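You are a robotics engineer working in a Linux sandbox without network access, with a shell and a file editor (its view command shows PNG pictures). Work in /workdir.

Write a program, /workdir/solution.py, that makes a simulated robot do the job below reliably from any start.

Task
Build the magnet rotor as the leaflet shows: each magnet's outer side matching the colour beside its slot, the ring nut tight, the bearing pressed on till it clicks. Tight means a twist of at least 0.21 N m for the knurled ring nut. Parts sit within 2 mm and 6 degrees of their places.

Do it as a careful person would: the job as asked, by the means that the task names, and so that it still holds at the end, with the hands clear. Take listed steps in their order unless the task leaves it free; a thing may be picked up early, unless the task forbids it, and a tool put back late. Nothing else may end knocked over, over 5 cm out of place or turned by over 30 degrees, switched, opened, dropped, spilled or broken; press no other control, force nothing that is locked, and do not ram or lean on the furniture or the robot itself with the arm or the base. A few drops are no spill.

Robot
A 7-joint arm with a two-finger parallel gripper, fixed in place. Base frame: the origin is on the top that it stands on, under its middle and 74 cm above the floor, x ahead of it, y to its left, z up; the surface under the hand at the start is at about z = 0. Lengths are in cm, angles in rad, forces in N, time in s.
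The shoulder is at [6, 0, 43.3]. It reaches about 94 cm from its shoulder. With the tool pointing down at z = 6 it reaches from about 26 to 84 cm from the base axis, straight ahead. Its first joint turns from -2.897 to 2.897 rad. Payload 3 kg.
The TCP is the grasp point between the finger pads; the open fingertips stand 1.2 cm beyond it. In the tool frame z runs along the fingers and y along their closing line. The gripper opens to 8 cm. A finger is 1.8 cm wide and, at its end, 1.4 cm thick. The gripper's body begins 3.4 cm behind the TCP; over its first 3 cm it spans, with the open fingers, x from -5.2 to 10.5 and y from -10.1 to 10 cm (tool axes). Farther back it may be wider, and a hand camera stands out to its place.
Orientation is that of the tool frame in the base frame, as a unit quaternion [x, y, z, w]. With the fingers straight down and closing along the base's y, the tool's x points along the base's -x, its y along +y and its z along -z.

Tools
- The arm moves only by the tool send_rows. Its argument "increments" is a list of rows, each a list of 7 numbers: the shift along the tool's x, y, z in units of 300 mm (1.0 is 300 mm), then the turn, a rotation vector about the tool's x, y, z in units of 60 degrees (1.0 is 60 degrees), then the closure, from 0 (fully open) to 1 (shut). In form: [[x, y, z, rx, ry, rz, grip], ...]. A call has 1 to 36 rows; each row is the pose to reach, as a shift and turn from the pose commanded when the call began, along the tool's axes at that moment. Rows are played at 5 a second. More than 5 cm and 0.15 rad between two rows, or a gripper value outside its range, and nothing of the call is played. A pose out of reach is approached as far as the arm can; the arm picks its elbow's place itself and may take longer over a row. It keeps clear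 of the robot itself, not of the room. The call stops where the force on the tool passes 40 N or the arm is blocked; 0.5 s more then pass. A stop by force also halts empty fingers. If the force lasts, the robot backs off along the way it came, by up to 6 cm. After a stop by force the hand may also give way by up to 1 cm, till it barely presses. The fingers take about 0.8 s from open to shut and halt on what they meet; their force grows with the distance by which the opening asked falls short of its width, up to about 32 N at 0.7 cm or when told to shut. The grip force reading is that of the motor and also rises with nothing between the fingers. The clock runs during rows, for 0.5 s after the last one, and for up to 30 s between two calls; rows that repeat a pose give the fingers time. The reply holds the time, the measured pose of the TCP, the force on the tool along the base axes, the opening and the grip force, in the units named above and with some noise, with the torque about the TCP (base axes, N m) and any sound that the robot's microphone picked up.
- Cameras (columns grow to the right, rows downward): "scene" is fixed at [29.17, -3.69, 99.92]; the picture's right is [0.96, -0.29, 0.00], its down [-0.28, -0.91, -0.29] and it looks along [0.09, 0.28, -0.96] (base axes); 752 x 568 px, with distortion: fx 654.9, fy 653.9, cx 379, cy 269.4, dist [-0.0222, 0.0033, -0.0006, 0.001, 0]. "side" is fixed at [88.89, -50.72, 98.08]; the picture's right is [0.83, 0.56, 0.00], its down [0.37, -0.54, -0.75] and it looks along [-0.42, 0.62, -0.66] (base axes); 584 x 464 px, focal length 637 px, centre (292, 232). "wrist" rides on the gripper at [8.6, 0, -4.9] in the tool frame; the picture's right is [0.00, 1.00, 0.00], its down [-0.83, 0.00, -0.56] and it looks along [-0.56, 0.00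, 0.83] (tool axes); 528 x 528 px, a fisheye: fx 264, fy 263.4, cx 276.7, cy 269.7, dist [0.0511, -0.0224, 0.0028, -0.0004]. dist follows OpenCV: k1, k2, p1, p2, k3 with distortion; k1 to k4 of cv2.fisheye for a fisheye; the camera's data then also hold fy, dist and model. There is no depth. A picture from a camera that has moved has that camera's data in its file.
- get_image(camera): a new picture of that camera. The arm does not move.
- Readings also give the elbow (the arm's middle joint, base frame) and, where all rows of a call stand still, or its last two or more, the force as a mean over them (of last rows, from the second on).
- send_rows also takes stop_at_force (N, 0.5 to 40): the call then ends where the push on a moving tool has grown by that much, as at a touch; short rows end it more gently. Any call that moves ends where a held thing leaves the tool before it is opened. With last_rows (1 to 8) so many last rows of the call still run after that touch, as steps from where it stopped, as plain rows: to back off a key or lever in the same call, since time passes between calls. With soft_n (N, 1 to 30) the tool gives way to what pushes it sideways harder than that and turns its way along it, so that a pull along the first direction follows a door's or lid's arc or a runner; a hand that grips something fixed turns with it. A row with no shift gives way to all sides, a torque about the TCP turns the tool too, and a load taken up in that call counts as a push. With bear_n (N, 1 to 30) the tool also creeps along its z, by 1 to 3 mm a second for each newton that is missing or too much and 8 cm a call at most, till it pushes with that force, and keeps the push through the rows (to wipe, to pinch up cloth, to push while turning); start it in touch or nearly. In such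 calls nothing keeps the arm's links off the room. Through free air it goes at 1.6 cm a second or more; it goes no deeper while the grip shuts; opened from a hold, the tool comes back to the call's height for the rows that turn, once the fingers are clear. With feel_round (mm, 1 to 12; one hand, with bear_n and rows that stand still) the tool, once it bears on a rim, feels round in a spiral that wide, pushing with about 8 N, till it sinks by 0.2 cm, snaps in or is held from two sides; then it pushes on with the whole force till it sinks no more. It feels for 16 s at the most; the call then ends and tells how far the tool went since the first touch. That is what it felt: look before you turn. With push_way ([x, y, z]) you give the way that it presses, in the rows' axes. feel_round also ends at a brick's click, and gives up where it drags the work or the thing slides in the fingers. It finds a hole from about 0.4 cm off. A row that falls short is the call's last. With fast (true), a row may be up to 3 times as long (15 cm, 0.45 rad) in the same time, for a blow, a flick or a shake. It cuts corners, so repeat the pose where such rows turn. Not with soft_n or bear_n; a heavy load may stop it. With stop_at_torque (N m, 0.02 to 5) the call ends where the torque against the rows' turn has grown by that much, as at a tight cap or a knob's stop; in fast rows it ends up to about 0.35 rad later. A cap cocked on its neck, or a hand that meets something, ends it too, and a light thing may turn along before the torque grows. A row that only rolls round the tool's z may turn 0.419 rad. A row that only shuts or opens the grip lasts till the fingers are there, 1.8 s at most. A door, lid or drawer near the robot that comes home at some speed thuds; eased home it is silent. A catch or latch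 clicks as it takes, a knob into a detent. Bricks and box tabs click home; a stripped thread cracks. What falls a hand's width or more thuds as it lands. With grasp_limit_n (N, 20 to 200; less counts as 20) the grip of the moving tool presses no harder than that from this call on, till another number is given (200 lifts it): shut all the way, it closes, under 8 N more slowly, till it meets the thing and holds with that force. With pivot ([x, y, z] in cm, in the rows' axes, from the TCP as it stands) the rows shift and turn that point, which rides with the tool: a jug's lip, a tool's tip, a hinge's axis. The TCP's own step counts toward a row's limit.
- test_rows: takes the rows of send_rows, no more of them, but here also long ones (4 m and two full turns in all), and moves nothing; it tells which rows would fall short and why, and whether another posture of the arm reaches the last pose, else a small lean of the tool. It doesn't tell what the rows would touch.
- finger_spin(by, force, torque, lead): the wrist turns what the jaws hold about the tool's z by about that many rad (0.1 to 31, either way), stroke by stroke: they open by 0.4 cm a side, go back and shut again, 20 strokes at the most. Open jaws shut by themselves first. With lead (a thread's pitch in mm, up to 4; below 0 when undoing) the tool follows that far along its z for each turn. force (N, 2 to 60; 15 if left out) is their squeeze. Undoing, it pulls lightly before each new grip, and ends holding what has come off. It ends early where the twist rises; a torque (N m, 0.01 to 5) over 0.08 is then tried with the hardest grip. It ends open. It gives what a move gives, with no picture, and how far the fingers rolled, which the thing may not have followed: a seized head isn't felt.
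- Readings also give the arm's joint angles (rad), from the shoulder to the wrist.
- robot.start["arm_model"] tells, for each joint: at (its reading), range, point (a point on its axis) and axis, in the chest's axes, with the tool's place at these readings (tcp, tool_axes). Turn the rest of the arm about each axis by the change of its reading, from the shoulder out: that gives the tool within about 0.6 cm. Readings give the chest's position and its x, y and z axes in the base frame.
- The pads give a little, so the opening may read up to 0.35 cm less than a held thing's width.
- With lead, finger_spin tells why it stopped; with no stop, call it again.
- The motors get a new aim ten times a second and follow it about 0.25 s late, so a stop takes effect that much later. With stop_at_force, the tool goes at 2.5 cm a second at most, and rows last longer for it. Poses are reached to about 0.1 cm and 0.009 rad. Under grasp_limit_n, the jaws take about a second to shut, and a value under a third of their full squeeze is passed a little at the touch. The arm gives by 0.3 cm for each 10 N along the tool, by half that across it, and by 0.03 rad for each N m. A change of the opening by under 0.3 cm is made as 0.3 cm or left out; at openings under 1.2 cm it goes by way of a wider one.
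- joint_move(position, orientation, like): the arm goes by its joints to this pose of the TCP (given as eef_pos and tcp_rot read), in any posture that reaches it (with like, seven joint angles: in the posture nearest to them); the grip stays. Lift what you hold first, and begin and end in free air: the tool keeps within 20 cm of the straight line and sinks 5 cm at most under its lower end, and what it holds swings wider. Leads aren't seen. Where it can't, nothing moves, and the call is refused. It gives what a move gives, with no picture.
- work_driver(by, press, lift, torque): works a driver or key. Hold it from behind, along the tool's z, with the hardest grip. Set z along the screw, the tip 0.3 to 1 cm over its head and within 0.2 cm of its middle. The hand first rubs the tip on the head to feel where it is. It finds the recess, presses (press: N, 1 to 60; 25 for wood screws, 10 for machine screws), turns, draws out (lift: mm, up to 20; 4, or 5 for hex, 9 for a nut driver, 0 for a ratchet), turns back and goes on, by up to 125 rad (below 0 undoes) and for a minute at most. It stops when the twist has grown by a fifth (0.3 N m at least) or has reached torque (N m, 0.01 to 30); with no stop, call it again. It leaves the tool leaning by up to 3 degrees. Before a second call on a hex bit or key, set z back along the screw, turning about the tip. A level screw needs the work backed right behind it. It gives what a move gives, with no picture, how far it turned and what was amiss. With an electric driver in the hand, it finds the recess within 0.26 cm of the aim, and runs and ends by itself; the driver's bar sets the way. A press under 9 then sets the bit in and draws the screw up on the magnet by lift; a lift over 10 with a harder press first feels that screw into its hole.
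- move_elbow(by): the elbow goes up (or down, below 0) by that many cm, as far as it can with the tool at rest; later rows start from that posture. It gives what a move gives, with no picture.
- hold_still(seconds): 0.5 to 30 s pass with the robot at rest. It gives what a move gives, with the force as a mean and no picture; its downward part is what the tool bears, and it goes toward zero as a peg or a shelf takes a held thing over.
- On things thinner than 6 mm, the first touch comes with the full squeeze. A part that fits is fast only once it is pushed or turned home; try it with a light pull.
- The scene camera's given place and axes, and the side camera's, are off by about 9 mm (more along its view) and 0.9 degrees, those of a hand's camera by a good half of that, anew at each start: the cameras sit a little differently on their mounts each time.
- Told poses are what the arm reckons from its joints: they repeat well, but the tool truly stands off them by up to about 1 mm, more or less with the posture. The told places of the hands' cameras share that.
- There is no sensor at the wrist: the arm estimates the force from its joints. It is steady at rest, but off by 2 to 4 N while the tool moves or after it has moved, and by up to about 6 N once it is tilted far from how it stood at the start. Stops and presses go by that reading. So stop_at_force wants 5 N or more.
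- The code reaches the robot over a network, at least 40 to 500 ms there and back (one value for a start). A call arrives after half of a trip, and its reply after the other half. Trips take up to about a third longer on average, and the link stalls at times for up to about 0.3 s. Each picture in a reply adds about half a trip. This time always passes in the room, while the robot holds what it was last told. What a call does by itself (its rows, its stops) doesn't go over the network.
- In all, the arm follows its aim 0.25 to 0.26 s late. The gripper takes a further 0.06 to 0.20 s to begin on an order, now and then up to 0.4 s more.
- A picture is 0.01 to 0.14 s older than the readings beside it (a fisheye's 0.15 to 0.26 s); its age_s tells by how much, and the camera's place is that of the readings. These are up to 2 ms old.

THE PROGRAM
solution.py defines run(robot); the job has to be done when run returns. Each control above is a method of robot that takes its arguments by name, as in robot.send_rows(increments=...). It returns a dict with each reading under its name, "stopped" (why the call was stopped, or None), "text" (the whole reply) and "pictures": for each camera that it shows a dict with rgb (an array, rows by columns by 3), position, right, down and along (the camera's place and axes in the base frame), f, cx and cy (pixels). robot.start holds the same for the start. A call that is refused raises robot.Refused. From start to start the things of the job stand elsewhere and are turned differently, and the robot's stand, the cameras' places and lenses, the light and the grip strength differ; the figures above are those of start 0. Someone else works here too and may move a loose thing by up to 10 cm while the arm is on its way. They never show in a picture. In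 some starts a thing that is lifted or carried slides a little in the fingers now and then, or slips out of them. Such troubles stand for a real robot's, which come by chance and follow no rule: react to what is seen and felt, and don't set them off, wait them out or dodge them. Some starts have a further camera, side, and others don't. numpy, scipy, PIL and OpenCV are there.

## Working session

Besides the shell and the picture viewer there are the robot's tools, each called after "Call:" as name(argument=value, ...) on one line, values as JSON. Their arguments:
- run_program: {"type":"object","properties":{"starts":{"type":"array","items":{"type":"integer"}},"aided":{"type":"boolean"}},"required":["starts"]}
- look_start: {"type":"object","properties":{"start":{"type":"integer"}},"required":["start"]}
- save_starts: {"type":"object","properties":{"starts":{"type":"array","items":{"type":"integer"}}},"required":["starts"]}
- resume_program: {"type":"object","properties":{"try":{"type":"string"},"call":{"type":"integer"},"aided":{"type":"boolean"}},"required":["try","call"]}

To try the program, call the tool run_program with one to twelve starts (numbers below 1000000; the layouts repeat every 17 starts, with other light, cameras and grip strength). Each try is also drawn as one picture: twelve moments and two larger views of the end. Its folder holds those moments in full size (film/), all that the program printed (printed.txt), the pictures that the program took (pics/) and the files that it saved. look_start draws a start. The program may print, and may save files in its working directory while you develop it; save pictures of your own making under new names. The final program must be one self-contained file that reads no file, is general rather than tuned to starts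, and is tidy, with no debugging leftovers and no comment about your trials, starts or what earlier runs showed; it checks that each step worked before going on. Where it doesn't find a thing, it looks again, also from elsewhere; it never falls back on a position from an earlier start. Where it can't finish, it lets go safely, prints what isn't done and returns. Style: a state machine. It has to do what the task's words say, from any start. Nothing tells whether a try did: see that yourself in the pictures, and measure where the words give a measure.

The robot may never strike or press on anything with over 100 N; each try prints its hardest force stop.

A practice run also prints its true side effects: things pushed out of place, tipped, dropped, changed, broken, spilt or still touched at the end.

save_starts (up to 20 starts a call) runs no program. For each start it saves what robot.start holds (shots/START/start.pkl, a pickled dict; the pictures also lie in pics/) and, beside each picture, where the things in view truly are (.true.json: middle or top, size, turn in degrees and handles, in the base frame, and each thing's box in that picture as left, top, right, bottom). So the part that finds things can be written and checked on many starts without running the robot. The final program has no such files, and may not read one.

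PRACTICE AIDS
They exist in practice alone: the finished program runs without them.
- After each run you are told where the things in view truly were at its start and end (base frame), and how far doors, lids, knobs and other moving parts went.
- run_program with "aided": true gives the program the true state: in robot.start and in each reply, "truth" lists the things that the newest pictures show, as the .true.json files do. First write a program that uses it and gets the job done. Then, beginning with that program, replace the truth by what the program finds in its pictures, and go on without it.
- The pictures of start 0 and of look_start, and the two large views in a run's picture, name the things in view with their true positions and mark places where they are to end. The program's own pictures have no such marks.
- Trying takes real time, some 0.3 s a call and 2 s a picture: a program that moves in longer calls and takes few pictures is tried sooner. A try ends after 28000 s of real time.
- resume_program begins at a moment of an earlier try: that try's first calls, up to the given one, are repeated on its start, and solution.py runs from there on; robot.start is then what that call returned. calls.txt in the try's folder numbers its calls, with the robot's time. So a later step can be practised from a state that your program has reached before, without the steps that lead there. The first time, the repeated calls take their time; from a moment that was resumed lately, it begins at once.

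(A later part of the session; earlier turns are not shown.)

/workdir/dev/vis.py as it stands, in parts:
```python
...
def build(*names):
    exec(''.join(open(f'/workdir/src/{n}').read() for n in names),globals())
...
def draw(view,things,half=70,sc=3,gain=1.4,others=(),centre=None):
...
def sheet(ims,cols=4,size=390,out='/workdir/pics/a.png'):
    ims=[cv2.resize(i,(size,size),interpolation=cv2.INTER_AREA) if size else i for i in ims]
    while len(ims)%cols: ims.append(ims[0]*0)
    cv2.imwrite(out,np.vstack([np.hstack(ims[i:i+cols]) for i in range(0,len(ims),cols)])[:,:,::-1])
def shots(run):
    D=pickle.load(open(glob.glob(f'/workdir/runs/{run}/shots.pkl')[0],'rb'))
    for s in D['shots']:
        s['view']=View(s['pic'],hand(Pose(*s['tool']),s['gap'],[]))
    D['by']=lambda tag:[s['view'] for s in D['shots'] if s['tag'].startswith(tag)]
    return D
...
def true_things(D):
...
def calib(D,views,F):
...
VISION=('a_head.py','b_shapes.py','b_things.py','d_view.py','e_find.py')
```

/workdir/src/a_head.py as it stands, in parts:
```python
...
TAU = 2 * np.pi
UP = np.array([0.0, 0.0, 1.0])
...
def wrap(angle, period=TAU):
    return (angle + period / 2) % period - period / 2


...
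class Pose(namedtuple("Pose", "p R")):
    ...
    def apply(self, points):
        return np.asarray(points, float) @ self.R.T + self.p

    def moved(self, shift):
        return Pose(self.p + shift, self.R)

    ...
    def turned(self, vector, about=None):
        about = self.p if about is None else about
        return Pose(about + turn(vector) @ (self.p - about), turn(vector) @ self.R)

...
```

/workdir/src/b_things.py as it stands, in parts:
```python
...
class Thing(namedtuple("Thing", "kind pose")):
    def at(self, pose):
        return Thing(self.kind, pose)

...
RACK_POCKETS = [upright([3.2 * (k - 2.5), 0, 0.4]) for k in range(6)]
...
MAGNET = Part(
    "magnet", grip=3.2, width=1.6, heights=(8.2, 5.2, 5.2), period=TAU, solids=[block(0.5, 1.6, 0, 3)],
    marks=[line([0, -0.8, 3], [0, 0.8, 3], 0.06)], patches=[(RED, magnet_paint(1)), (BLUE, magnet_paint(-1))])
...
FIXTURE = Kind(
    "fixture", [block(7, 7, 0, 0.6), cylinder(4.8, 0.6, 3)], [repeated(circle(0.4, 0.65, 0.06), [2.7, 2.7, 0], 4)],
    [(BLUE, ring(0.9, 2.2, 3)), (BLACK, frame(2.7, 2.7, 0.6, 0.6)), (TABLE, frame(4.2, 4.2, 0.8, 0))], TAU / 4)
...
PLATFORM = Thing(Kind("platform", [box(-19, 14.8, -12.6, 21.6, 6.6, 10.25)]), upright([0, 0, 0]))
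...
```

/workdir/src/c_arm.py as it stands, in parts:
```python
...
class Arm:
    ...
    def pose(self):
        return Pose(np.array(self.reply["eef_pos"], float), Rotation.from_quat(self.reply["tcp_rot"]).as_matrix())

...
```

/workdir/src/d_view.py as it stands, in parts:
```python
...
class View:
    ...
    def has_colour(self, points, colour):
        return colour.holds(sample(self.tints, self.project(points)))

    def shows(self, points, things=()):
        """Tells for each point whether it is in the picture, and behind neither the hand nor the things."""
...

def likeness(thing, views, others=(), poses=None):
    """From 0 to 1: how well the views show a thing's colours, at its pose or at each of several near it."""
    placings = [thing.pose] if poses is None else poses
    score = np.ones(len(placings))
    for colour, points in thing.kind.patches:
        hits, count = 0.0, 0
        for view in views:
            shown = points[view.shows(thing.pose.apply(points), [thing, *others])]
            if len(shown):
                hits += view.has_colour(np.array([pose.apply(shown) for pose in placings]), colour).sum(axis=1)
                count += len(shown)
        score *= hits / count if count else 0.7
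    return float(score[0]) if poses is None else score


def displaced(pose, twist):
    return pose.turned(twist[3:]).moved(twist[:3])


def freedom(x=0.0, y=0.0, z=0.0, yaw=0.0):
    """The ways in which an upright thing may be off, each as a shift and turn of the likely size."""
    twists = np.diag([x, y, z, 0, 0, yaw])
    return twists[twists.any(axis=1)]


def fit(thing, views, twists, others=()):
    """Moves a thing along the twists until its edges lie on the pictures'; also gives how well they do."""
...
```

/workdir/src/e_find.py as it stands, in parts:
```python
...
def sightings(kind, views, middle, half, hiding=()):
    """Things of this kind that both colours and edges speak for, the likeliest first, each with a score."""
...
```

```bash
cd /workdir; python3 - <<'E'
s=open('src/d_view.py').read()
a=s.index('def likeness'); b=s.index('def displaced')
s=s[:a]+'''def likeness(thing, views, others=(), poses=None):
    """The share of a thing's own colours that the views show, at its pose or at each of several near it."""
    placings = [thing.pose] if poses is None else poses
    hits, count = np.zeros(len(placings)), 1e-9
    for view in views:
        for colour, points in thing.kind.patches:
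            shown = points[view.shows(thing.pose.apply(points), [thing, *others])]
            if colour.wanted and len(shown):
                hits += view.has_colour(np.array([pose.apply(shown) for pose in placings]), colour).sum(axis=1)
                count += len(shown)
    return float(hits[0] / count) if poses is None else hits / count


'''+s[b:]
open('src/d_view.py','w').write(s)
E
cat > dev/t8.py <<'E'
exec(open('/workdir/dev/vis.py').read()); build(*VISION)
np.set_printoptions(precision=2,suppress=True,linewidth=200)
ims=[]
for run in sys.argv[1:]:
    D=shots(run); T=true_things(D); by=D['by']; low=[s['view'] for s in D['shots'] if s['tag']=='low']; F=T['fixture']
    for v in by('high')+low:
        S=sightings(FIXTURE,[v],F.pose.p+[1,-1,0],4,[PLATFORM])
        print(run,[(round(s,2),(t.pose.p-F.pose.p)[:2],round(np.degrees(wrap(t.pose.yaw-F.pose.yaw,TAU/4)))) for s,t in S[:1]])
    calib(D,by('high')+low,F)
    M=[Thing(MAGNET,T['rack'].pose*p).at(T['rack'].pose*p) for p in RACK_POCKETS]
    print([[round(likeness(m.at(m.pose.turned(a*UP).moved([0.1,0.05,0])),by('high')+low,[T['rack']]+[u for u in M if u is not m]),2) for a in(0,np.pi)] for m in M])
    for key in ('magnet0','magnet5'):
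        g,h=by(key); t=T[key]; others=[u for k,u in T.items() if k!=key]
        for off in ([0.2,0.15,0],[-0.2,-0.1,0],[0,0,0]):
            u=t.at(t.pose.moved(off)); a,qa=fit(u,[g],freedom(0.2,0.2,yaw=0.03),others); b,qb=fit(u,[h],freedom(0.2,0.2,yaw=0.03),others)
            print(key,(a.pose.p-t.pose.p)[:2],(b.pose.p-t.pose.p)[:2],round(qa,2),round(qb,2),round(likeness(a,[g],others),2),round(likeness(b,[h],others),2))
        ims+=[draw(g,[a],24,8,1.2,others),draw(h,[b],40,5,1.2,others)]
sheet(ims)
E
python3 dev/t8.py 012_start0 012_start15
```

```text
012_start0 [(0.41, array([-0.12, -0.09]), 1)]
012_start0 [(0.67, array([ 0.02, -0.2 ]), 0)]
012_start0 [(0.57, array([ 0.05, -0.02]), 0)]
012_start0 [(0.64, array([-0.07,  0.05]), 0)]
012_start0 [(0.64, array([0.43, 0.17]), 0)]
012_start0 [(0.28, array([0.1 , 0.02]), 1)]
012_start0 [(0.6, array([0.14, 0.03]), 0)]
012_start0 [(0.42, array([-0.1 , -0.16]), 0)]
012_start0 [(0.54, array([-0.07, -0.23]), 0)]
[[0.41, 0.03], [0.03, 0.49], [0.0, 0.47], [0.43, 0.02], [0.0, 0.51], [0.31, 0.0]]
magnet0 [-0.06 -0.05] [-0.08 -0.05] 0.79 0.85 0.86 0.91
magnet0 [-0.06 -0.05] [-0.08 -0.05] 0.84 0.85 0.87 0.91
magnet0 [-0.06 -0.05] [-0.08 -0.05] 0.86 0.83 0.86 0.91
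magnet5 [-0.07 -0.02] [-0.05 -0.04] 0.94 0.81 0.9 0.91
magnet5 [-0.07 -0.01] [-0.05 -0.04] 0.92 0.75 0.91 0.91
magnet5 [-0.07 -0.01] [-0.05 -0.04] 0.93 0.74 0.88 0.91
012_start15 [(0.1, array([-0.51,  0.54]), 0)]
012_start15 [(0.12, array([0.5 , 0.67]), 43)]
012_start15 [(0.2, array([-0.53,  0.44]), 0)]
012_start15 [(0.3, array([-0.52, -0.51]), 1)]
012_start15 [(0.3, array([-0.48,  0.49]), 0)]
012_start15 [(0.31, array([-0.03, -0.67]), 0)]
012_start15 [(0.26, array([-0.58, -0.1 ]), 0)]
012_start15 []
012_start15 [(0.22, array([0.67, 0.27]), 0)]
[[0.38, 0.01], [0.05, 0.48], [0.0, 0.47], [0.36, 0.0], [0.0, 0.48], [0.32, 0.0]]
magnet0 [ 0.02 -0.08] [-0.09 -0.12] 0.7 0.85 0.84 0.91
magnet0 [ 0.02 -0.08] [-0.09 -0.12] 0.69 0.81 0.84 0.91
magnet0 [ 0.02 -0.08] [-0.09 -0.12] 0.7 0.85 0.83 0.91
magnet5 [0.15 0.02] [0.18 0.02] 0.88 0.84 0.62 0.82
magnet5 [ 0.14 -0.  ] [0.18 0.02] 0.87 0.83 0.64 0.82
magnet5 [ 0.14 -0.  ] [0.17 0.02] 0.87 0.84 0.64 0.82
```

View /workdir/pics/a.png

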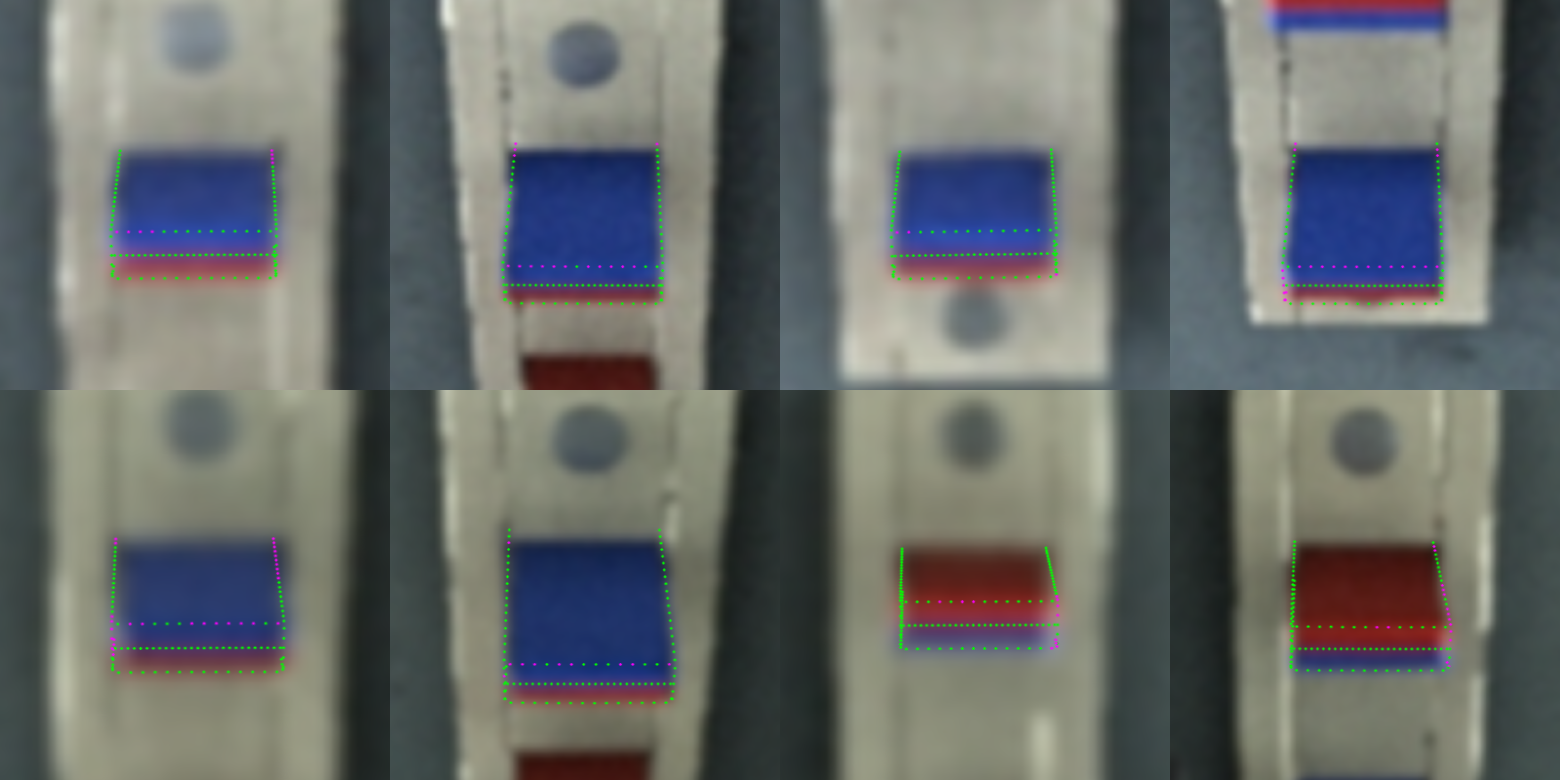

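```bash
cd /workdir; ls; ls src dev runs; wc -l src/*; cat src/a_head.py src/b_shapes.py
```

```text
dev
pics
runs
shots
solution.py
src
start0
dev:
cam.py
corr10.npy
d1.py
dbg.py
e1.py
e2.py
e3.py
e4.py
e5.py
e6.py
e7.py
e8.py
kin.py
lib0.py
lib1.py
meas.py
mont.py
t.py
t1.py
t2.py
t3.py
t4.py
t5.py
t6.py
t7.py
t8.py
view0.py
vis.py

runs:
002_start0
003_start10
004_start0
005_start10
006_start10
007_start10
008_start10
009_start10
010_start10
011_start10
012_start0
012_start15

src:
a_head.py
b_shapes.py
b_things.py
c_arm.py
d_view.py
e_find.py
   97 src/a_head.py
  104 src/b_shapes.py
  146 src/b_things.py
  267 src/c_arm.py
  194 src/d_view.py
   51 src/e_find.py
  859 total
"""Builds the magnet rotor: shaft, core, six magnets, balancing plate, ring nut, bearing.

Lengths are in cm, angles in rad, forces in N; places are in the base frame unless said otherwise.
"""
import time
from collections import namedtuple
from functools import cached_property

import cv2
import numpy as np
from scipy import ndimage
from scipy.optimize import least_squares
from scipy.spatial.transform import Rotation

TAU = 2 * np.pi
UP = np.array([0.0, 0.0, 1.0])


class Trouble(Exception):
    """A step did not work out; the state machine decides how to go on."""


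# ---------------------------------------------------------------- geometry

def turn(vector):
    return Rotation.from_rotvec(vector).as_matrix()


def wrap(angle, period=TAU):
    return (angle + period / 2) % period - period / 2


def heading(angle):
    """Level unit vector(s) at this angle."""
    return np.stack([np.cos(angle), np.sin(angle), np.zeros_like(angle)], axis=-1)


def bearing_of(vector):
    return np.arctan2(vector[1], vector[0])


def flat_distance(a, b):
    return float(np.hypot(a[0] - b[0], a[1] - b[1]))


class Pose(namedtuple("Pose", "p R")):
    """A place and an orientation; a * b is b, given in a's frame, seen from outside."""

    def __mul__(self, other):
        return Pose(self.p + self.R @ other.p, self.R @ other.R)

    def inverse(self):
        return Pose(-self.R.T @ self.p, self.R.T)

    def apply(self, points):
        return np.asarray(points, float) @ self.R.T + self.p

    def moved(self, shift):
        return Pose(self.p + shift, self.R)

    def raised(self, height):
        return self.moved(height * UP)

    def at_height(self, z):
        return self.raised(z - self.p[2])

    def turned(self, vector, about=None):
        about = self.p if about is None else about
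        return Pose(about + turn(vector) @ (self.p - about), turn(vector) @ self.R)

    def angle_to(self, other):
        return Rotation.from_matrix(other.R @ self.R.T).as_rotvec()

    def toward(self, other, share):
        return Pose(self.p + share * (other.p - self.p), turn(share * self.angle_to(other)) @ self.R)

    @property
    def yaw(self):
        return bearing_of(self.R[:, 0])


def upright(place, yaw=0.0):
    return Pose(np.array(place, float), turn(yaw * UP))


def tool_pose(place, yaw, lean=0.0):
    """Fingers down, the camera's side toward yaw; a lean above 0 tips the wrist to that side."""
    return Pose(np.array(place, float), turn(yaw * UP) @ turn([0, lean, 0]) @ np.diag([1.0, -1.0, -1.0]))


def along(poses, step=2.0):
    """Poses at short steps on straight lines through these."""
    way = [poses[0]]
    for a, b in zip(poses, poses[1:]):
        count = int(max(np.linalg.norm(b.p - a.p), 12 * np.linalg.norm(a.angle_to(b))) / step) + 1
        way += [a.toward(b, k / count) for k in range(1, count + 1)]
    return way


# ---------------------------------------------------------------- shapes

class Solid(namedtuple("Solid", "middle half round")):
    """A box along its frame's axes, or the upright cylinder that fills such a box."""

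    def blocks(self, eye, points):
        """Tells for each point whether the solid lies between it and the eye."""
        start, half = points - self.middle, self.half - 0.02
        ray = eye - points + 1e-9
        ends = np.stack([(-half - start) / ray, (half - start) / ray])
        enter, leave = ends.min(axis=0).max(axis=-1).clip(min=0), ends.max(axis=0).min(axis=-1).clip(max=1)
        if not self.round:
            return enter < leave
        start, ray = start[..., :2], ray[..., :2]
        nearest = np.clip(-(start * ray).sum(axis=-1) / (ray * ray).sum(axis=-1), enter, leave)
        return (enter < leave) & (np.linalg.norm(start + nearest[..., None] * ray, axis=-1) < half[0])

    def distance(self, points):
        """How far outside each point lies; below 0 inside."""
        offset = np.abs(points - self.middle)
        if self.round:
            offset[:, 0], offset[:, 1] = np.hypot(offset[:, 0], offset[:, 1]), 0
        outside = offset - self.half
        return np.linalg.norm(np.maximum(outside, 0), axis=1) + np.minimum(outside.max(axis=1), 0)

    def rim(self, z, inset=0.0, step=0.12):
        """The outline at a height, as rows of a point and a direction."""
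        half_x, half_y = self.half[:2] - inset
        outline = circle(half_x, z, step) if self.round else rectangle(half_x, half_y, z, step)
        return shifted(outline, upright([*self.middle[:2], 0]))

    def edges(self, eye):
        """The lines that bound the solid as seen from the eye."""
        bottom, top = self.middle[2] - self.half[2], self.middle[2] + self.half[2]
        if self.round:
            grazing = np.arccos(min(1.0, self.half[0] / flat_distance(eye, self.middle)))
            corners = self.half[0] * heading(bearing_of(eye - self.middle) + np.array([-grazing, grazing]))
        else:
            corners = self.half * [[1, 1, 0], [1, -1, 0], [-1, 1, 0], [-1, -1, 0]]
        sides = [line(self.middle + corner - self.half[2] * UP, self.middle + corner + self.half[2] * UP)
                 for corner in corners]
        return np.vstack([self.rim(bottom), self.rim(top), *sides])

    def surface(self):
        """Points on the wall and the top."""
        bottom, top = self.middle[2] - self.half[2], self.middle[2] + self.half[2]
        step = np.clip(self.half[:2].min() / 2, 0.3, 0.7) + self.half[:2].min() / 20
        levels = [(z, 0.0) for z in np.arange(top, bottom, -max(step, 0.8))]
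        levels += [(top, inset) for inset in np.arange(step, self.half[:2].min(), step)]
        return np.vstack([self.rim(z, inset, step)[:, 0] for z, inset in levels])


def box(x_from, x_to, y_from, y_to, z_from, z_to, is_round=False):
    low, high = np.array([x_from, y_from, z_from], float), np.array([x_to, y_to, z_to], float)
    return Solid((low + high) / 2, np.abs(high - low) / 2, is_round)


def block(length, width, z_from, z_to):
    return box(-length / 2, length / 2, -width / 2, width / 2, z_from, z_to)


def cylinder(diameter, z_from, z_to):
    return block(diameter, diameter, z_from, z_to)._replace(round=True)


def line(start, end, step=0.12):
    start, way = np.array(start, float), np.subtract(end, start)
    count = int(np.linalg.norm(way) / step) + 1
    return np.array([[start + (k + 0.5) / count * way, way / np.linalg.norm(way)] for k in range(count)])


def circle(radius, z, step=0.12):
    angles = np.linspace(0, TAU, int(TAU * radius / step) + 3, endpoint=False)
    return np.stack([radius * heading(angles) + z * UP, heading(angles + TAU / 4)], axis=1)


def rectangle(half_x, half_y, z, step=0.12):
    corners = [[half_x, half_y, z], [-half_x, half_y, z], [-half_x, -half_y, z], [half_x, -half_y, z]]
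    return np.vstack([line(corners[k - 1], corners[k], step) for k in range(4)])


def shifted(edges, pose):
    return np.stack([pose.apply(edges[:, 0]), edges[:, 1] @ pose.R.T], axis=1)


def repeated(edges, place, count):
    """Copies of edges at a place, evenly round the axis."""
    return np.vstack([shifted(edges, upright([0, 0, 0], k * TAU / count) * upright(place)) for k in range(count)])


def ring(inner, outer, z):
    """Points on a level ring."""
    return np.vstack([circle(radius, z, 0.15)[:, 0] for radius in np.arange(inner, outer + 0.01, 0.15)])


def frame(half_x, half_y, width, z):
    """Points on a level frame round a rectangle."""
    return np.vstack([rectangle(half_x + out, half_y + out, z)[:, 0] for out in np.arange(0, width + 0.01, 0.15)])


def lattice(x, y, z):
    return np.stack(np.meshgrid(x, y, z), axis=-1).reshape(-1, 3)
```

```bash
cd /workdir; cat src/b_things.py src/c_arm.py
```

```text
# ---------------------------------------------------------------- the things of the job

class Colour(namedtuple("Colour", "light warm green wanted", defaults=[True])):
    """Ranges of tint against the bare table; ~colour is anything else."""

    def holds(self, tints):
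        low, high = np.array(self[:3]).T
        return ((tints > low) & (tints < high)).all(axis=-1) == self.wanted

    def __invert__(self):
        return self._replace(wanted=False)


TABLE = Colour((-0.5, 0.3), (-0.15, 0.07), (-0.09, 0.09))
STEEL = Colour((-0.45, 0.8), (0.055, 0.22), (-0.08, 0.05))
BLACK = Colour((-4, -0.52), (-0.35, 0.45), (-0.25, 0.2))
BRASS = Colour((-0.7, 1.1), (0.55, 1.8), (0.08, 0.5))
ORANGE = Colour((-0.35, 0.8), (0.36, 2.2), (-0.28, 0.06))
RED = Colour((-1.3, 0.7), (0.35, 2.8), (-1.2, -0.17))
BLUE = Colour((-1.3, 0.7), (-2.2, -0.33), (-0.45, 0.12))
BEIGE = Colour((0.15, 1.0), (0.19, 0.45), (-0.08, 0.07))
PAPER = Colour((0.55, 2.5), (-0.1, 0.33), (-0.12, 0.1))


class Kind:
    """A thing's shape, standing on its frame's origin, with the lines and the coloured patches that show on it.

    It looks the same again after a turn by period; 0 is for round things.
    """

    def __init__(self, name, solids, marks=(), patches=(), period=0.0):
        self.name, self.solids, self.marks, self.patches, self.period = name, solids, list(marks), patches, period
        self.height = max(solid.middle[2] + solid.half[2] for solid in solids)

    @cached_property
    def surface(self):
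        return np.vstack([solid.surface() for solid in self.solids])


class Part(Kind):
    """A part of the rotor: where it is gripped, how wide it is there, and the heights of its foot when it
    first meets the rotor, when it has slid on, and when it is home."""

    def __init__(self, name, grip, width, heights, **looks):
        super().__init__(name, **looks)
        self.grip, self.width = grip, width
        self.entry, self.rest, self.seat = heights


class Thing(namedtuple("Thing", "kind pose")):
    def at(self, pose):
        return Thing(self.kind, pose)

    def edges(self, eye):
        """The lines that face the eye, in the thing's own frame."""
        eye = self.pose.inverse().apply(eye)
        return np.vstack([solid.edges(eye) for solid in self.kind.solids] + self.kind.marks)

    def blocks(self, eye, points):
        own = self.pose.inverse()
        eye, points = own.apply(eye), own.apply(points)
        return np.any([solid.blocks(eye, points) for solid in self.kind.solids], axis=0)

    def clearance(self, points):
        """The least distance from the thing to these points."""
        near = self.pose.inverse().apply(points[np.abs(points - self.pose.p).max(axis=1) < 28])
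        return min(solid.distance(near).min(initial=10.0) for solid in self.kind.solids)


def surface_of(things):
    return np.vstack([thing.pose.apply(thing.kind.surface) for thing in things])


def core_paint(side):
    """Points on the three red paint marks of the core, or for side -1 on the blue ones."""
    return repeated(line([0, -0.5, 3], [0, 0.5, 3]), [side * 2.66, 0, 0], 3)[:, 0]


def magnet_paint(side):
    """Points on the red half of a magnet, or for side -1 on the blue half."""
    across = np.linspace(-0.6, 0.6, 7)
    return np.vstack([lattice(side * np.array([0.09, 0.13, 0.17]), across, 3),
                      lattice(side * 0.25, across, np.linspace(0.3, 2.8, 6))])


def leaflet_row(height, *stretches):
    return LEAFLET_LEAN.apply(np.vstack([line([a, height, 0], [b, height, 0], 0.3)[:, 0] for a, b in stretches]))


SLOT_RADIUS = 2.05
RACK_POCKETS = [upright([3.2 * (k - 2.5), 0, 0.4]) for k in range(6)]
LEAFLET_LEAN = Pose(np.zeros(3), turn([1.103, 0, 0]))

SHAFT = Part(
    "shaft", grip=10.4, width=0.95, heights=(3.0, 1.2, 1.2),
    solids=[cylinder(1.2, 0, 1.8), cylinder(2, 1.8, 3.4), cylinder(5.3, 3.4, 4), cylinder(1.4, 4, 7.6),
            cylinder(1.1, 7.6, 9.4), cylinder(0.95, 9.4, 11)],
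    patches=[(STEEL, ring(1, 2.4, 4)), (~STEEL, ring(2.9, 3.3, 4)), (~BLACK, ring(1.8, 2.4, 4))])
CORE = Part(
    "core", grip=3.0, width=5.8, heights=(12.2, 5.2, 5.2), period=TAU / 3, solids=[cylinder(5.8, 0, 3)],
    marks=[circle(0.78, 3), repeated(rectangle(0.29, 0.84, 3), [SLOT_RADIUS, 0, 0], 6),
           repeated(rectangle(0.23, 0.67, 3), [2.65, 0, 0], 6)],
    patches=[(RED, core_paint(1)), (BLUE, core_paint(-1)), (~BLUE, ring(1, 1.6, 3))])
MAGNET = Part(
    "magnet", grip=3.2, width=1.6, heights=(8.2, 5.2, 5.2), period=TAU, solids=[block(0.5, 1.6, 0, 3)],
    marks=[line([0, -0.8, 3], [0, 0.8, 3], 0.06)], patches=[(RED, magnet_paint(1)), (BLUE, magnet_paint(-1))])
PLATE = Part(
    "plate", grip=1.35, width=5.7, heights=(12.2, 8.2, 8.2), solids=[cylinder(5.66, 0, 0.8)],
    marks=[circle(0.78, 0.8)], patches=[(BRASS, ring(1.1, 2.6, 0.8)), (~BRASS, ring(3.2, 3.7, 0.8))])
NUT = Part(
    "ring nut", grip=1.45, width=2.8, heights=(12.2, 9.6, 9.0), solids=[cylinder(2.72, 0, 1.2)],
    marks=[circle(0.6, 1.2)], patches=[(BLACK, ring(0.15, 1.2, 1.2)), (~BLACK, ring(2, 2.3, 0.6))])
BEARING = Part(
    "bearing", grip=1.35, width=2.6, heights=(12.2, 10.7, 10.6), solids=[cylinder(2.6, 0, 0.8)],
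    marks=[circle(0.7, 0.8, 0.08), circle(1.06, 0.8, 0.08)],
    patches=[(ORANGE, ring(0.8, 0.95, 0.8)), (~ORANGE, ring(1.4, 1.85, 0.8)), (~RED, ring(1.4, 1.85, 0.8))])
ORDER = [SHAFT, CORE, *[MAGNET] * 6, PLATE, NUT, BEARING]

FIXTURE = Kind(
    "fixture", [block(7, 7, 0, 0.6), cylinder(4.8, 0.6, 3)], [repeated(circle(0.4, 0.65, 0.06), [2.7, 2.7, 0], 4)],
    [(BLUE, ring(0.9, 2.2, 3)), (BLACK, frame(2.7, 2.7, 0.6, 0.6)), (TABLE, frame(4.2, 4.2, 0.8, 0))], TAU / 4)
RACK = Kind("rack", [block(20.9, 3, 0, 1.2)], period=TAU / 2,
            patches=[(BEIGE, frame(9.9, 0.95, 0.3, 1.2)), (~BEIGE, frame(11, 2.1, 0.5, 1.2))])
STAND = Kind("stand", [block(6.4, 4, 0, 0.6), cylinder(2.8, 0.6, 2.6)], period=TAU / 2,
             patches=[(BEIGE, frame(2.2, 1.2, 0.6, 0.6)), (~BEIGE, frame(3.7, 2.5, 0.5, 0.6))])
LEAFLET = Kind("leaflet", [box(-21, 21, 0, 29.7, -0.2, 0)])
LEAFLET_FOOT = Kind(
    "leaflet", [box(-21, 21, 0, 0.1, 0, 0.1)], period=TAU,
    patches=[(TABLE, lattice(np.arange(-21, 21, 0.3), [-1.0, -1.7], 0)),
             (~PAPER, leaflet_row(1.5, (-23.5, -21.5), (21.5, 23.5))),
             *((PAPER, leaflet_row(height, (-20.5, 20.5))) for height in (0.9, 3, 9, 16))])
PLATFORM = Thing(Kind("platform", [box(-19, 14.8, -12.6, 21.6, 6.6, 10.25)]), upright([0, 0, 0]))

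FINGERTIP = 1.2
PALM = box(-2.2, 2.2, -10.2, 10.2, -11.5, -3.4)
WRIST = [box(-5.3, -2.2, -1.9, 1.9, -8.5, -4.4), box(7, 11.2, -1.7, 1.7, -8.8, -4.7), cylinder(10.5, -27, -10),
         box(2.2, 7.5, -0.7, 0.7, -10.4, -6.8), box(-2.5, 5, -10, 10, -15.5, -11)]


def hand(pose, gap, rest=WRIST):
    """The gripper at this opening, with the rest of the hand."""
    fingers = [box(-0.95, 0.95, side * gap / 2, side * (gap / 2 + thickness), z_from, z_to) for side in (-1, 1)
               for thickness, z_from, z_to in ((1.45, -0.6, FINGERTIP), (2.0, -1.6, -0.6), (2.7, -3.4, -1.6))]
    return Thing(Kind("hand", [PALM, *fingers, *rest]), pose)


# ---------------------------------------------------------------- the arm

class Kinematics:
    """The arm's joints, from the model that the robot gives."""

    FAMILIES = ([0.0, 0.5, 0.0, 2.3, 0.0, 0.4, 0.0],  # elbow up, to the left, to the right
                [1.3, 1.0, -1.0, 2.5, 1.7, 0.8, -1.1],
                [-1.3, 1.0, 1.0, 2.5, -1.7, 0.8, 1.1])

    def __init__(self, start):
        model, chest = start["arm_model"], np.array(start["chest position"])
        self.zero = np.array(model["at"])
        self.low, self.high = np.array(model["range"]).T + [[0.04], [-0.04]]
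        self.low[5] = max(self.low[5], -0.3)  # beyond this the hand comes too near the forearm
        self.points = np.array(model["point"]) + chest
        self.axes = np.array(model["axis"]) / np.linalg.norm(model["axis"], axis=1)[:, None]
        self.tool = Pose(np.array(model["tcp"]) + chest, np.array(model["tool_axes"]).T)
        self.skew = np.array([np.cross(np.eye(3), axis) for axis in self.axes])
        self.shoulder = self.points[0]

    def forward(self, joints):
        """The tool's pose, and a point on each joint's axis and its direction."""
        angle = (joints - self.zero)[:, None, None]
        turns = np.eye(3) + np.sin(angle) * self.skew + (1 - np.cos(angle)) * (self.skew @ self.skew)
        R, shift, points, axes = np.eye(3), np.zeros(3), np.empty((7, 3)), np.empty((7, 3))
        for k in range(7):
            points[k], axes[k] = R @ self.points[k] + shift, R @ self.axes[k]
            R = R @ turns[k]
            shift = points[k] - R @ self.points[k]
        return Pose(shift, R) * self.tool, points, axes

    def solve(self, pose, joints):
        """Joint angles near the given ones that reach the pose, or None."""
        for _ in range(30):
            tool, points, axes = self.forward(joints)
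            error = np.r_[(pose.p - tool.p) / 30, tool.angle_to(pose)]
            if np.abs(error).max() < 5e-4:
                return joints
            jacobian = np.r_[np.cross(axes, tool.p - points).T / 30, axes.T]
            free = np.ones(7)
            for _ in range(2):
                step = free * (jacobian.T @ np.linalg.solve((jacobian * free) @ jacobian.T + 1e-4 * np.eye(6), error))
                free = free * ~(((joints <= self.low) & (step < 0)) | ((joints >= self.high) & (step > 0)))
            joints = np.clip(joints + step * min(1.0, 0.4 / np.abs(step).max()), self.low, self.high)
        return None

    def follow(self, poses, joints):
        """The joint angles along a way, or None where it can't be followed."""
        track = []
        for pose in poses:
            before, joints = joints, self.solve(pose, joints)
            if joints is None or (track and np.abs(joints - before).max() > 0.5):
                return None
            track.append(joints)
        return np.array(track)

    def seeds(self, pose):
        """A first guess of the joint angles for each family of postures."""
        side = bearing_of(pose.p - self.shoulder)
        middle = (self.low[6] + self.high[6]) / 2
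        for family in self.FAMILIES:
            joints = np.array(family)
            joints[0] += side
            joints[6] = middle + wrap(joints[6] + side + np.pi - pose.yaw - middle)
            yield np.clip(joints, self.low, self.high)

    def strain(self, track):
        """Grows as the joints come near their ends."""
        room = np.minimum(track - self.low, self.high - track).min(axis=0)
        wanted = np.array([0.3, 0.15, 0.3, 0.12, 0.3, 0.2, 0.35])
        return float((np.maximum(1 - room / wanted, 0) ** 2).sum())

    def link_clearance(self, joints, obstacles):
        """The least distance between the forearm with the wrist and the obstacles."""
        _, points, _ = self.forward(joints)
        spine = np.vstack([np.linspace(points[3], points[4], 8), points[6]])
        high = obstacles[obstacles[:, 2] > spine[:, 2].min() - 12]
        return float(np.linalg.norm(high[:, None] - spine, axis=2).min()) - 7.5 if len(high) else 10.0


HIGH, LOW = 32.0, 17.0  # travel heights: above the leaflet, and above the parts

Route = namedtuple("Route", "way joints cost")  # poses from the travel height down, and the joints at the first


class Arm:
    """Moves the hand and keeps track of the pose that was commanded last."""

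    def __init__(self, robot):
        self.robot, self.reply = robot, robot.start
        self.kinematics = Kinematics(robot.start)
        self.aim = self.pose
        self.gap_asked = min(8.0, self.gap)
        self.load = None  # what the hand holds, placed in the tool frame
        self.travel_height = HIGH
        self.way_out = []
        self.sounds = []

    @property
    def pose(self):
        return Pose(np.array(self.reply["eef_pos"], float), Rotation.from_quat(self.reply["tcp_rot"]).as_matrix())

    @property
    def joints(self):
        return np.array(self.reply["joint angles"], float)

    @property
    def gap(self):
        return self.reply["finger_gap"]

    def call(self, control, **arguments):
        """Works one of the robot's controls; gives why it was stopped, or None."""
        try:
            self.reply = getattr(self.robot, control)(**arguments)
        except self.robot.Refused as refusal:
            raise Trouble(f"{control} was refused: {refusal}") from None
        if self.reply.get("heard"):
            self.sounds.append(str(self.reply["heard"]))
        self.aim = self.pose
        return self.reply["stopped"]

    def is_at(self, goal):
        return np.linalg.norm(self.pose.p - goal.p) < 0.2 and np.linalg.norm(self.pose.angle_to(goal)) < 0.02

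    def send(self, poses, gap=None, **options):
        """Plays these poses as rows; gives why the call was stopped, or None."""
        self.gap_asked = self.gap_asked if gap is None else gap
        closure = float(np.clip(1 - self.gap_asked / 8, 0, 1))
        rows = [[*map(float, self.aim.R.T @ (pose.p - self.aim.p) / 30),
                 *map(float, self.aim.R.T @ self.aim.angle_to(pose) / (TAU / 6)), closure] for pose in poses]
        stopped = self.call("send_rows", increments=rows, **options)
        if not stopped and "bear_n" not in options and self.is_at(poses[-1]):
            self.aim = poses[-1]
        return stopped

    def steps(self, goal, step, turn_step=0.13):
        count = int(np.ceil(max(np.linalg.norm(goal.p - self.aim.p) / step,
                                np.linalg.norm(self.aim.angle_to(goal)) / turn_step, 1)))
        return [self.aim.toward(goal, k / count) for k in range(1, count + 1)]

    def move(self, goal, step=3.0, gap=None, rest=0):
        """A straight move through free air."""
        for _ in range(4):
            stopped = self.send((self.steps(goal, step) + [goal] * rest)[:36], gap)
            if stopped:
                raise Trouble(f"the arm was stopped: {stopped}")
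            if self.is_at(goal):
                return
        raise Trouble("the arm can't reach its aim")

    def place_exactly(self, goal, step=1.5, within=0.03):
        """Moves, then takes out what error is left."""
        self.move(goal, step, rest=1)
        for _ in range(4):
            if flat_distance(self.pose.p, goal.p) < within and abs(self.pose.p[2] - goal.p[2]) < 2 * within:
                break
            self.aim = self.aim.toward(self.pose, 0.5)
            self.move(goal, rest=1)

    def touch(self, goal, force, step=0.25):
        """Moves slowly until something is met; tells whether it was."""
        for _ in range(4):
            rows = self.steps(goal, step)
            if self.send(rows[:36], stop_at_force=force):
                return True
            if len(rows) <= 36:
                break
        return False

    def bear_down(self, force, poses=None, **options):
        """Pushes straight down with this force, at rest or through these poses."""
        return self.send(poses or [self.aim] * 6, bear_n=force, push_way=(-self.aim.R[2]).tolist(), **options)

    def set_gap(self, gap):
        self.send([self.aim] * 3, gap)

    @staticmethod
    def room(poses, gap, obstacles, load=None):
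        """The least distance between the obstacles and the hand, with a load, at these poses."""
        things = [hand(pose, gap) for pose in poses] + [load.at(pose * load.pose) for pose in poses if load]
        return min(thing.clearance(obstacles) for thing in things)

    def route(self, poses, gap, obstacles, load=None):
        """Plans the way from the travel height down through these poses; None if there is none."""
        kinematics, best = self.kinematics, None
        outward = heading(bearing_of(poses[0].p - kinematics.shoulder))
        for shift in (0.0, 5.0, 10.0, -5.0):
            gate = poses[0].at_height(max(self.travel_height, poses[0].p[2])).moved(shift * outward)
            if shift and self.room(along([gate, poses[0]]), gap, obstacles, load) < 1.0:
                continue
            way_up = along([*poses[::-1], gate, gate.raised(3)], 3.0)
            for family, seed in enumerate(kinematics.seeds(poses[-1])):
                track = kinematics.follow(way_up, seed)
                if track is None or kinematics.link_clearance(track[0], obstacles) < 1.0:
                    continue
                cost = kinematics.strain(track) + 0.25 * (family > 0) + 0.02 * abs(shift)
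                if best is None or cost < best.cost:
                    best = Route([gate, *poses], track[-1], cost)
                if best.cost < 0.2:
                    return best
        return best

    def leave(self):
        """Goes straight up, then back out the way that it came in."""
        while self.way_out:
            pose = self.way_out[0]
            if flat_distance(pose.p, self.aim.p) < 4.0:
                pose = self.aim.at_height(max(pose.p[2], self.aim.p[2]))
            if np.linalg.norm(pose.p - self.aim.p) > 0.5:
                self.move(pose)
            self.way_out.pop(0)

    def swing(self, start, end, joints):
        """Short legs, as poses with their joint angles, that keep the tool level from one pose to another."""
        kinematics = self.kinematics
        first, last = kinematics.solve(start, self.joints), kinematics.solve(end, joints)
        if first is None or last is None:
            return None
        count = int((np.abs(last - first) / [1.2, 1, 1, 1, 1, 1, 2.5]).max()) + 1
        legs = [(start, first)]
        for share in np.arange(1, count) / count:
            between = first + share * (last - first)
            tool = kinematics.forward(between)[0]
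            level = tool_pose(tool.at_height(start.toward(end, share).p[2]).p, tool.yaw)
            solved = kinematics.solve(level, between)
            legs.append((tool, between) if solved is None else (level, solved))
        return legs + [(end, last)]

    def is_free(self, legs, obstacles):
        """Tells whether the hand, its load and the forearm keep well clear on these legs."""
        track = np.vstack([np.linspace(a, b, 9)[1:] for (_, a), (_, b) in zip(legs, legs[1:])])[:-1]
        poses = [self.kinematics.forward(joints)[0] for joints in track]
        return (min(pose.p[2] for pose in poses) > self.travel_height - 2.5
                and self.room(poses, 8.0, obstacles, self.load) > 2.0
                and min(self.kinematics.link_clearance(joints, obstacles) for joints in track) > 2.0)

    def travel(self, route, obstacles, gap=None):
        """Goes by the joints to the top of a route."""
        self.leave()
        gate = route.way[0]
        for height in self.travel_height + np.array([0, 3, 7, 12, 17, 23]):
            start, end = (pose.at_height(max(pose.p[2], height)) for pose in (self.aim, gate))
            legs = self.swing(start, end, route.joints)
            if legs and self.is_free(legs, obstacles):
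                break
        else:
            raise Trouble("no free way for the arm")
        if start.p[2] > self.aim.p[2] + 0.3:
            self.move(start)
        for pose, joints in legs[1:]:
            self.swing_to(pose, joints)
        self.way_out = [route.way[1], gate] if flat_distance(gate.p, route.way[1].p) > 1 else [gate]
        if end.p[2] > gate.p[2] or not self.is_at(gate) or gap not in (None, self.gap_asked):
            self.move(gate, gap=gap, rest=1)

    def swing_to(self, goal, joints):
        try:
            stopped = self.call("joint_move", position=goal.p.tolist(), like=joints.tolist(),
                                orientation=Rotation.from_matrix(goal.R).as_quat().tolist())
        except Trouble:
            return self.move(goal)
        if stopped:
            raise Trouble(f"the arm was stopped: {stopped}")
        if self.is_at(goal):
            self.aim = goal
```

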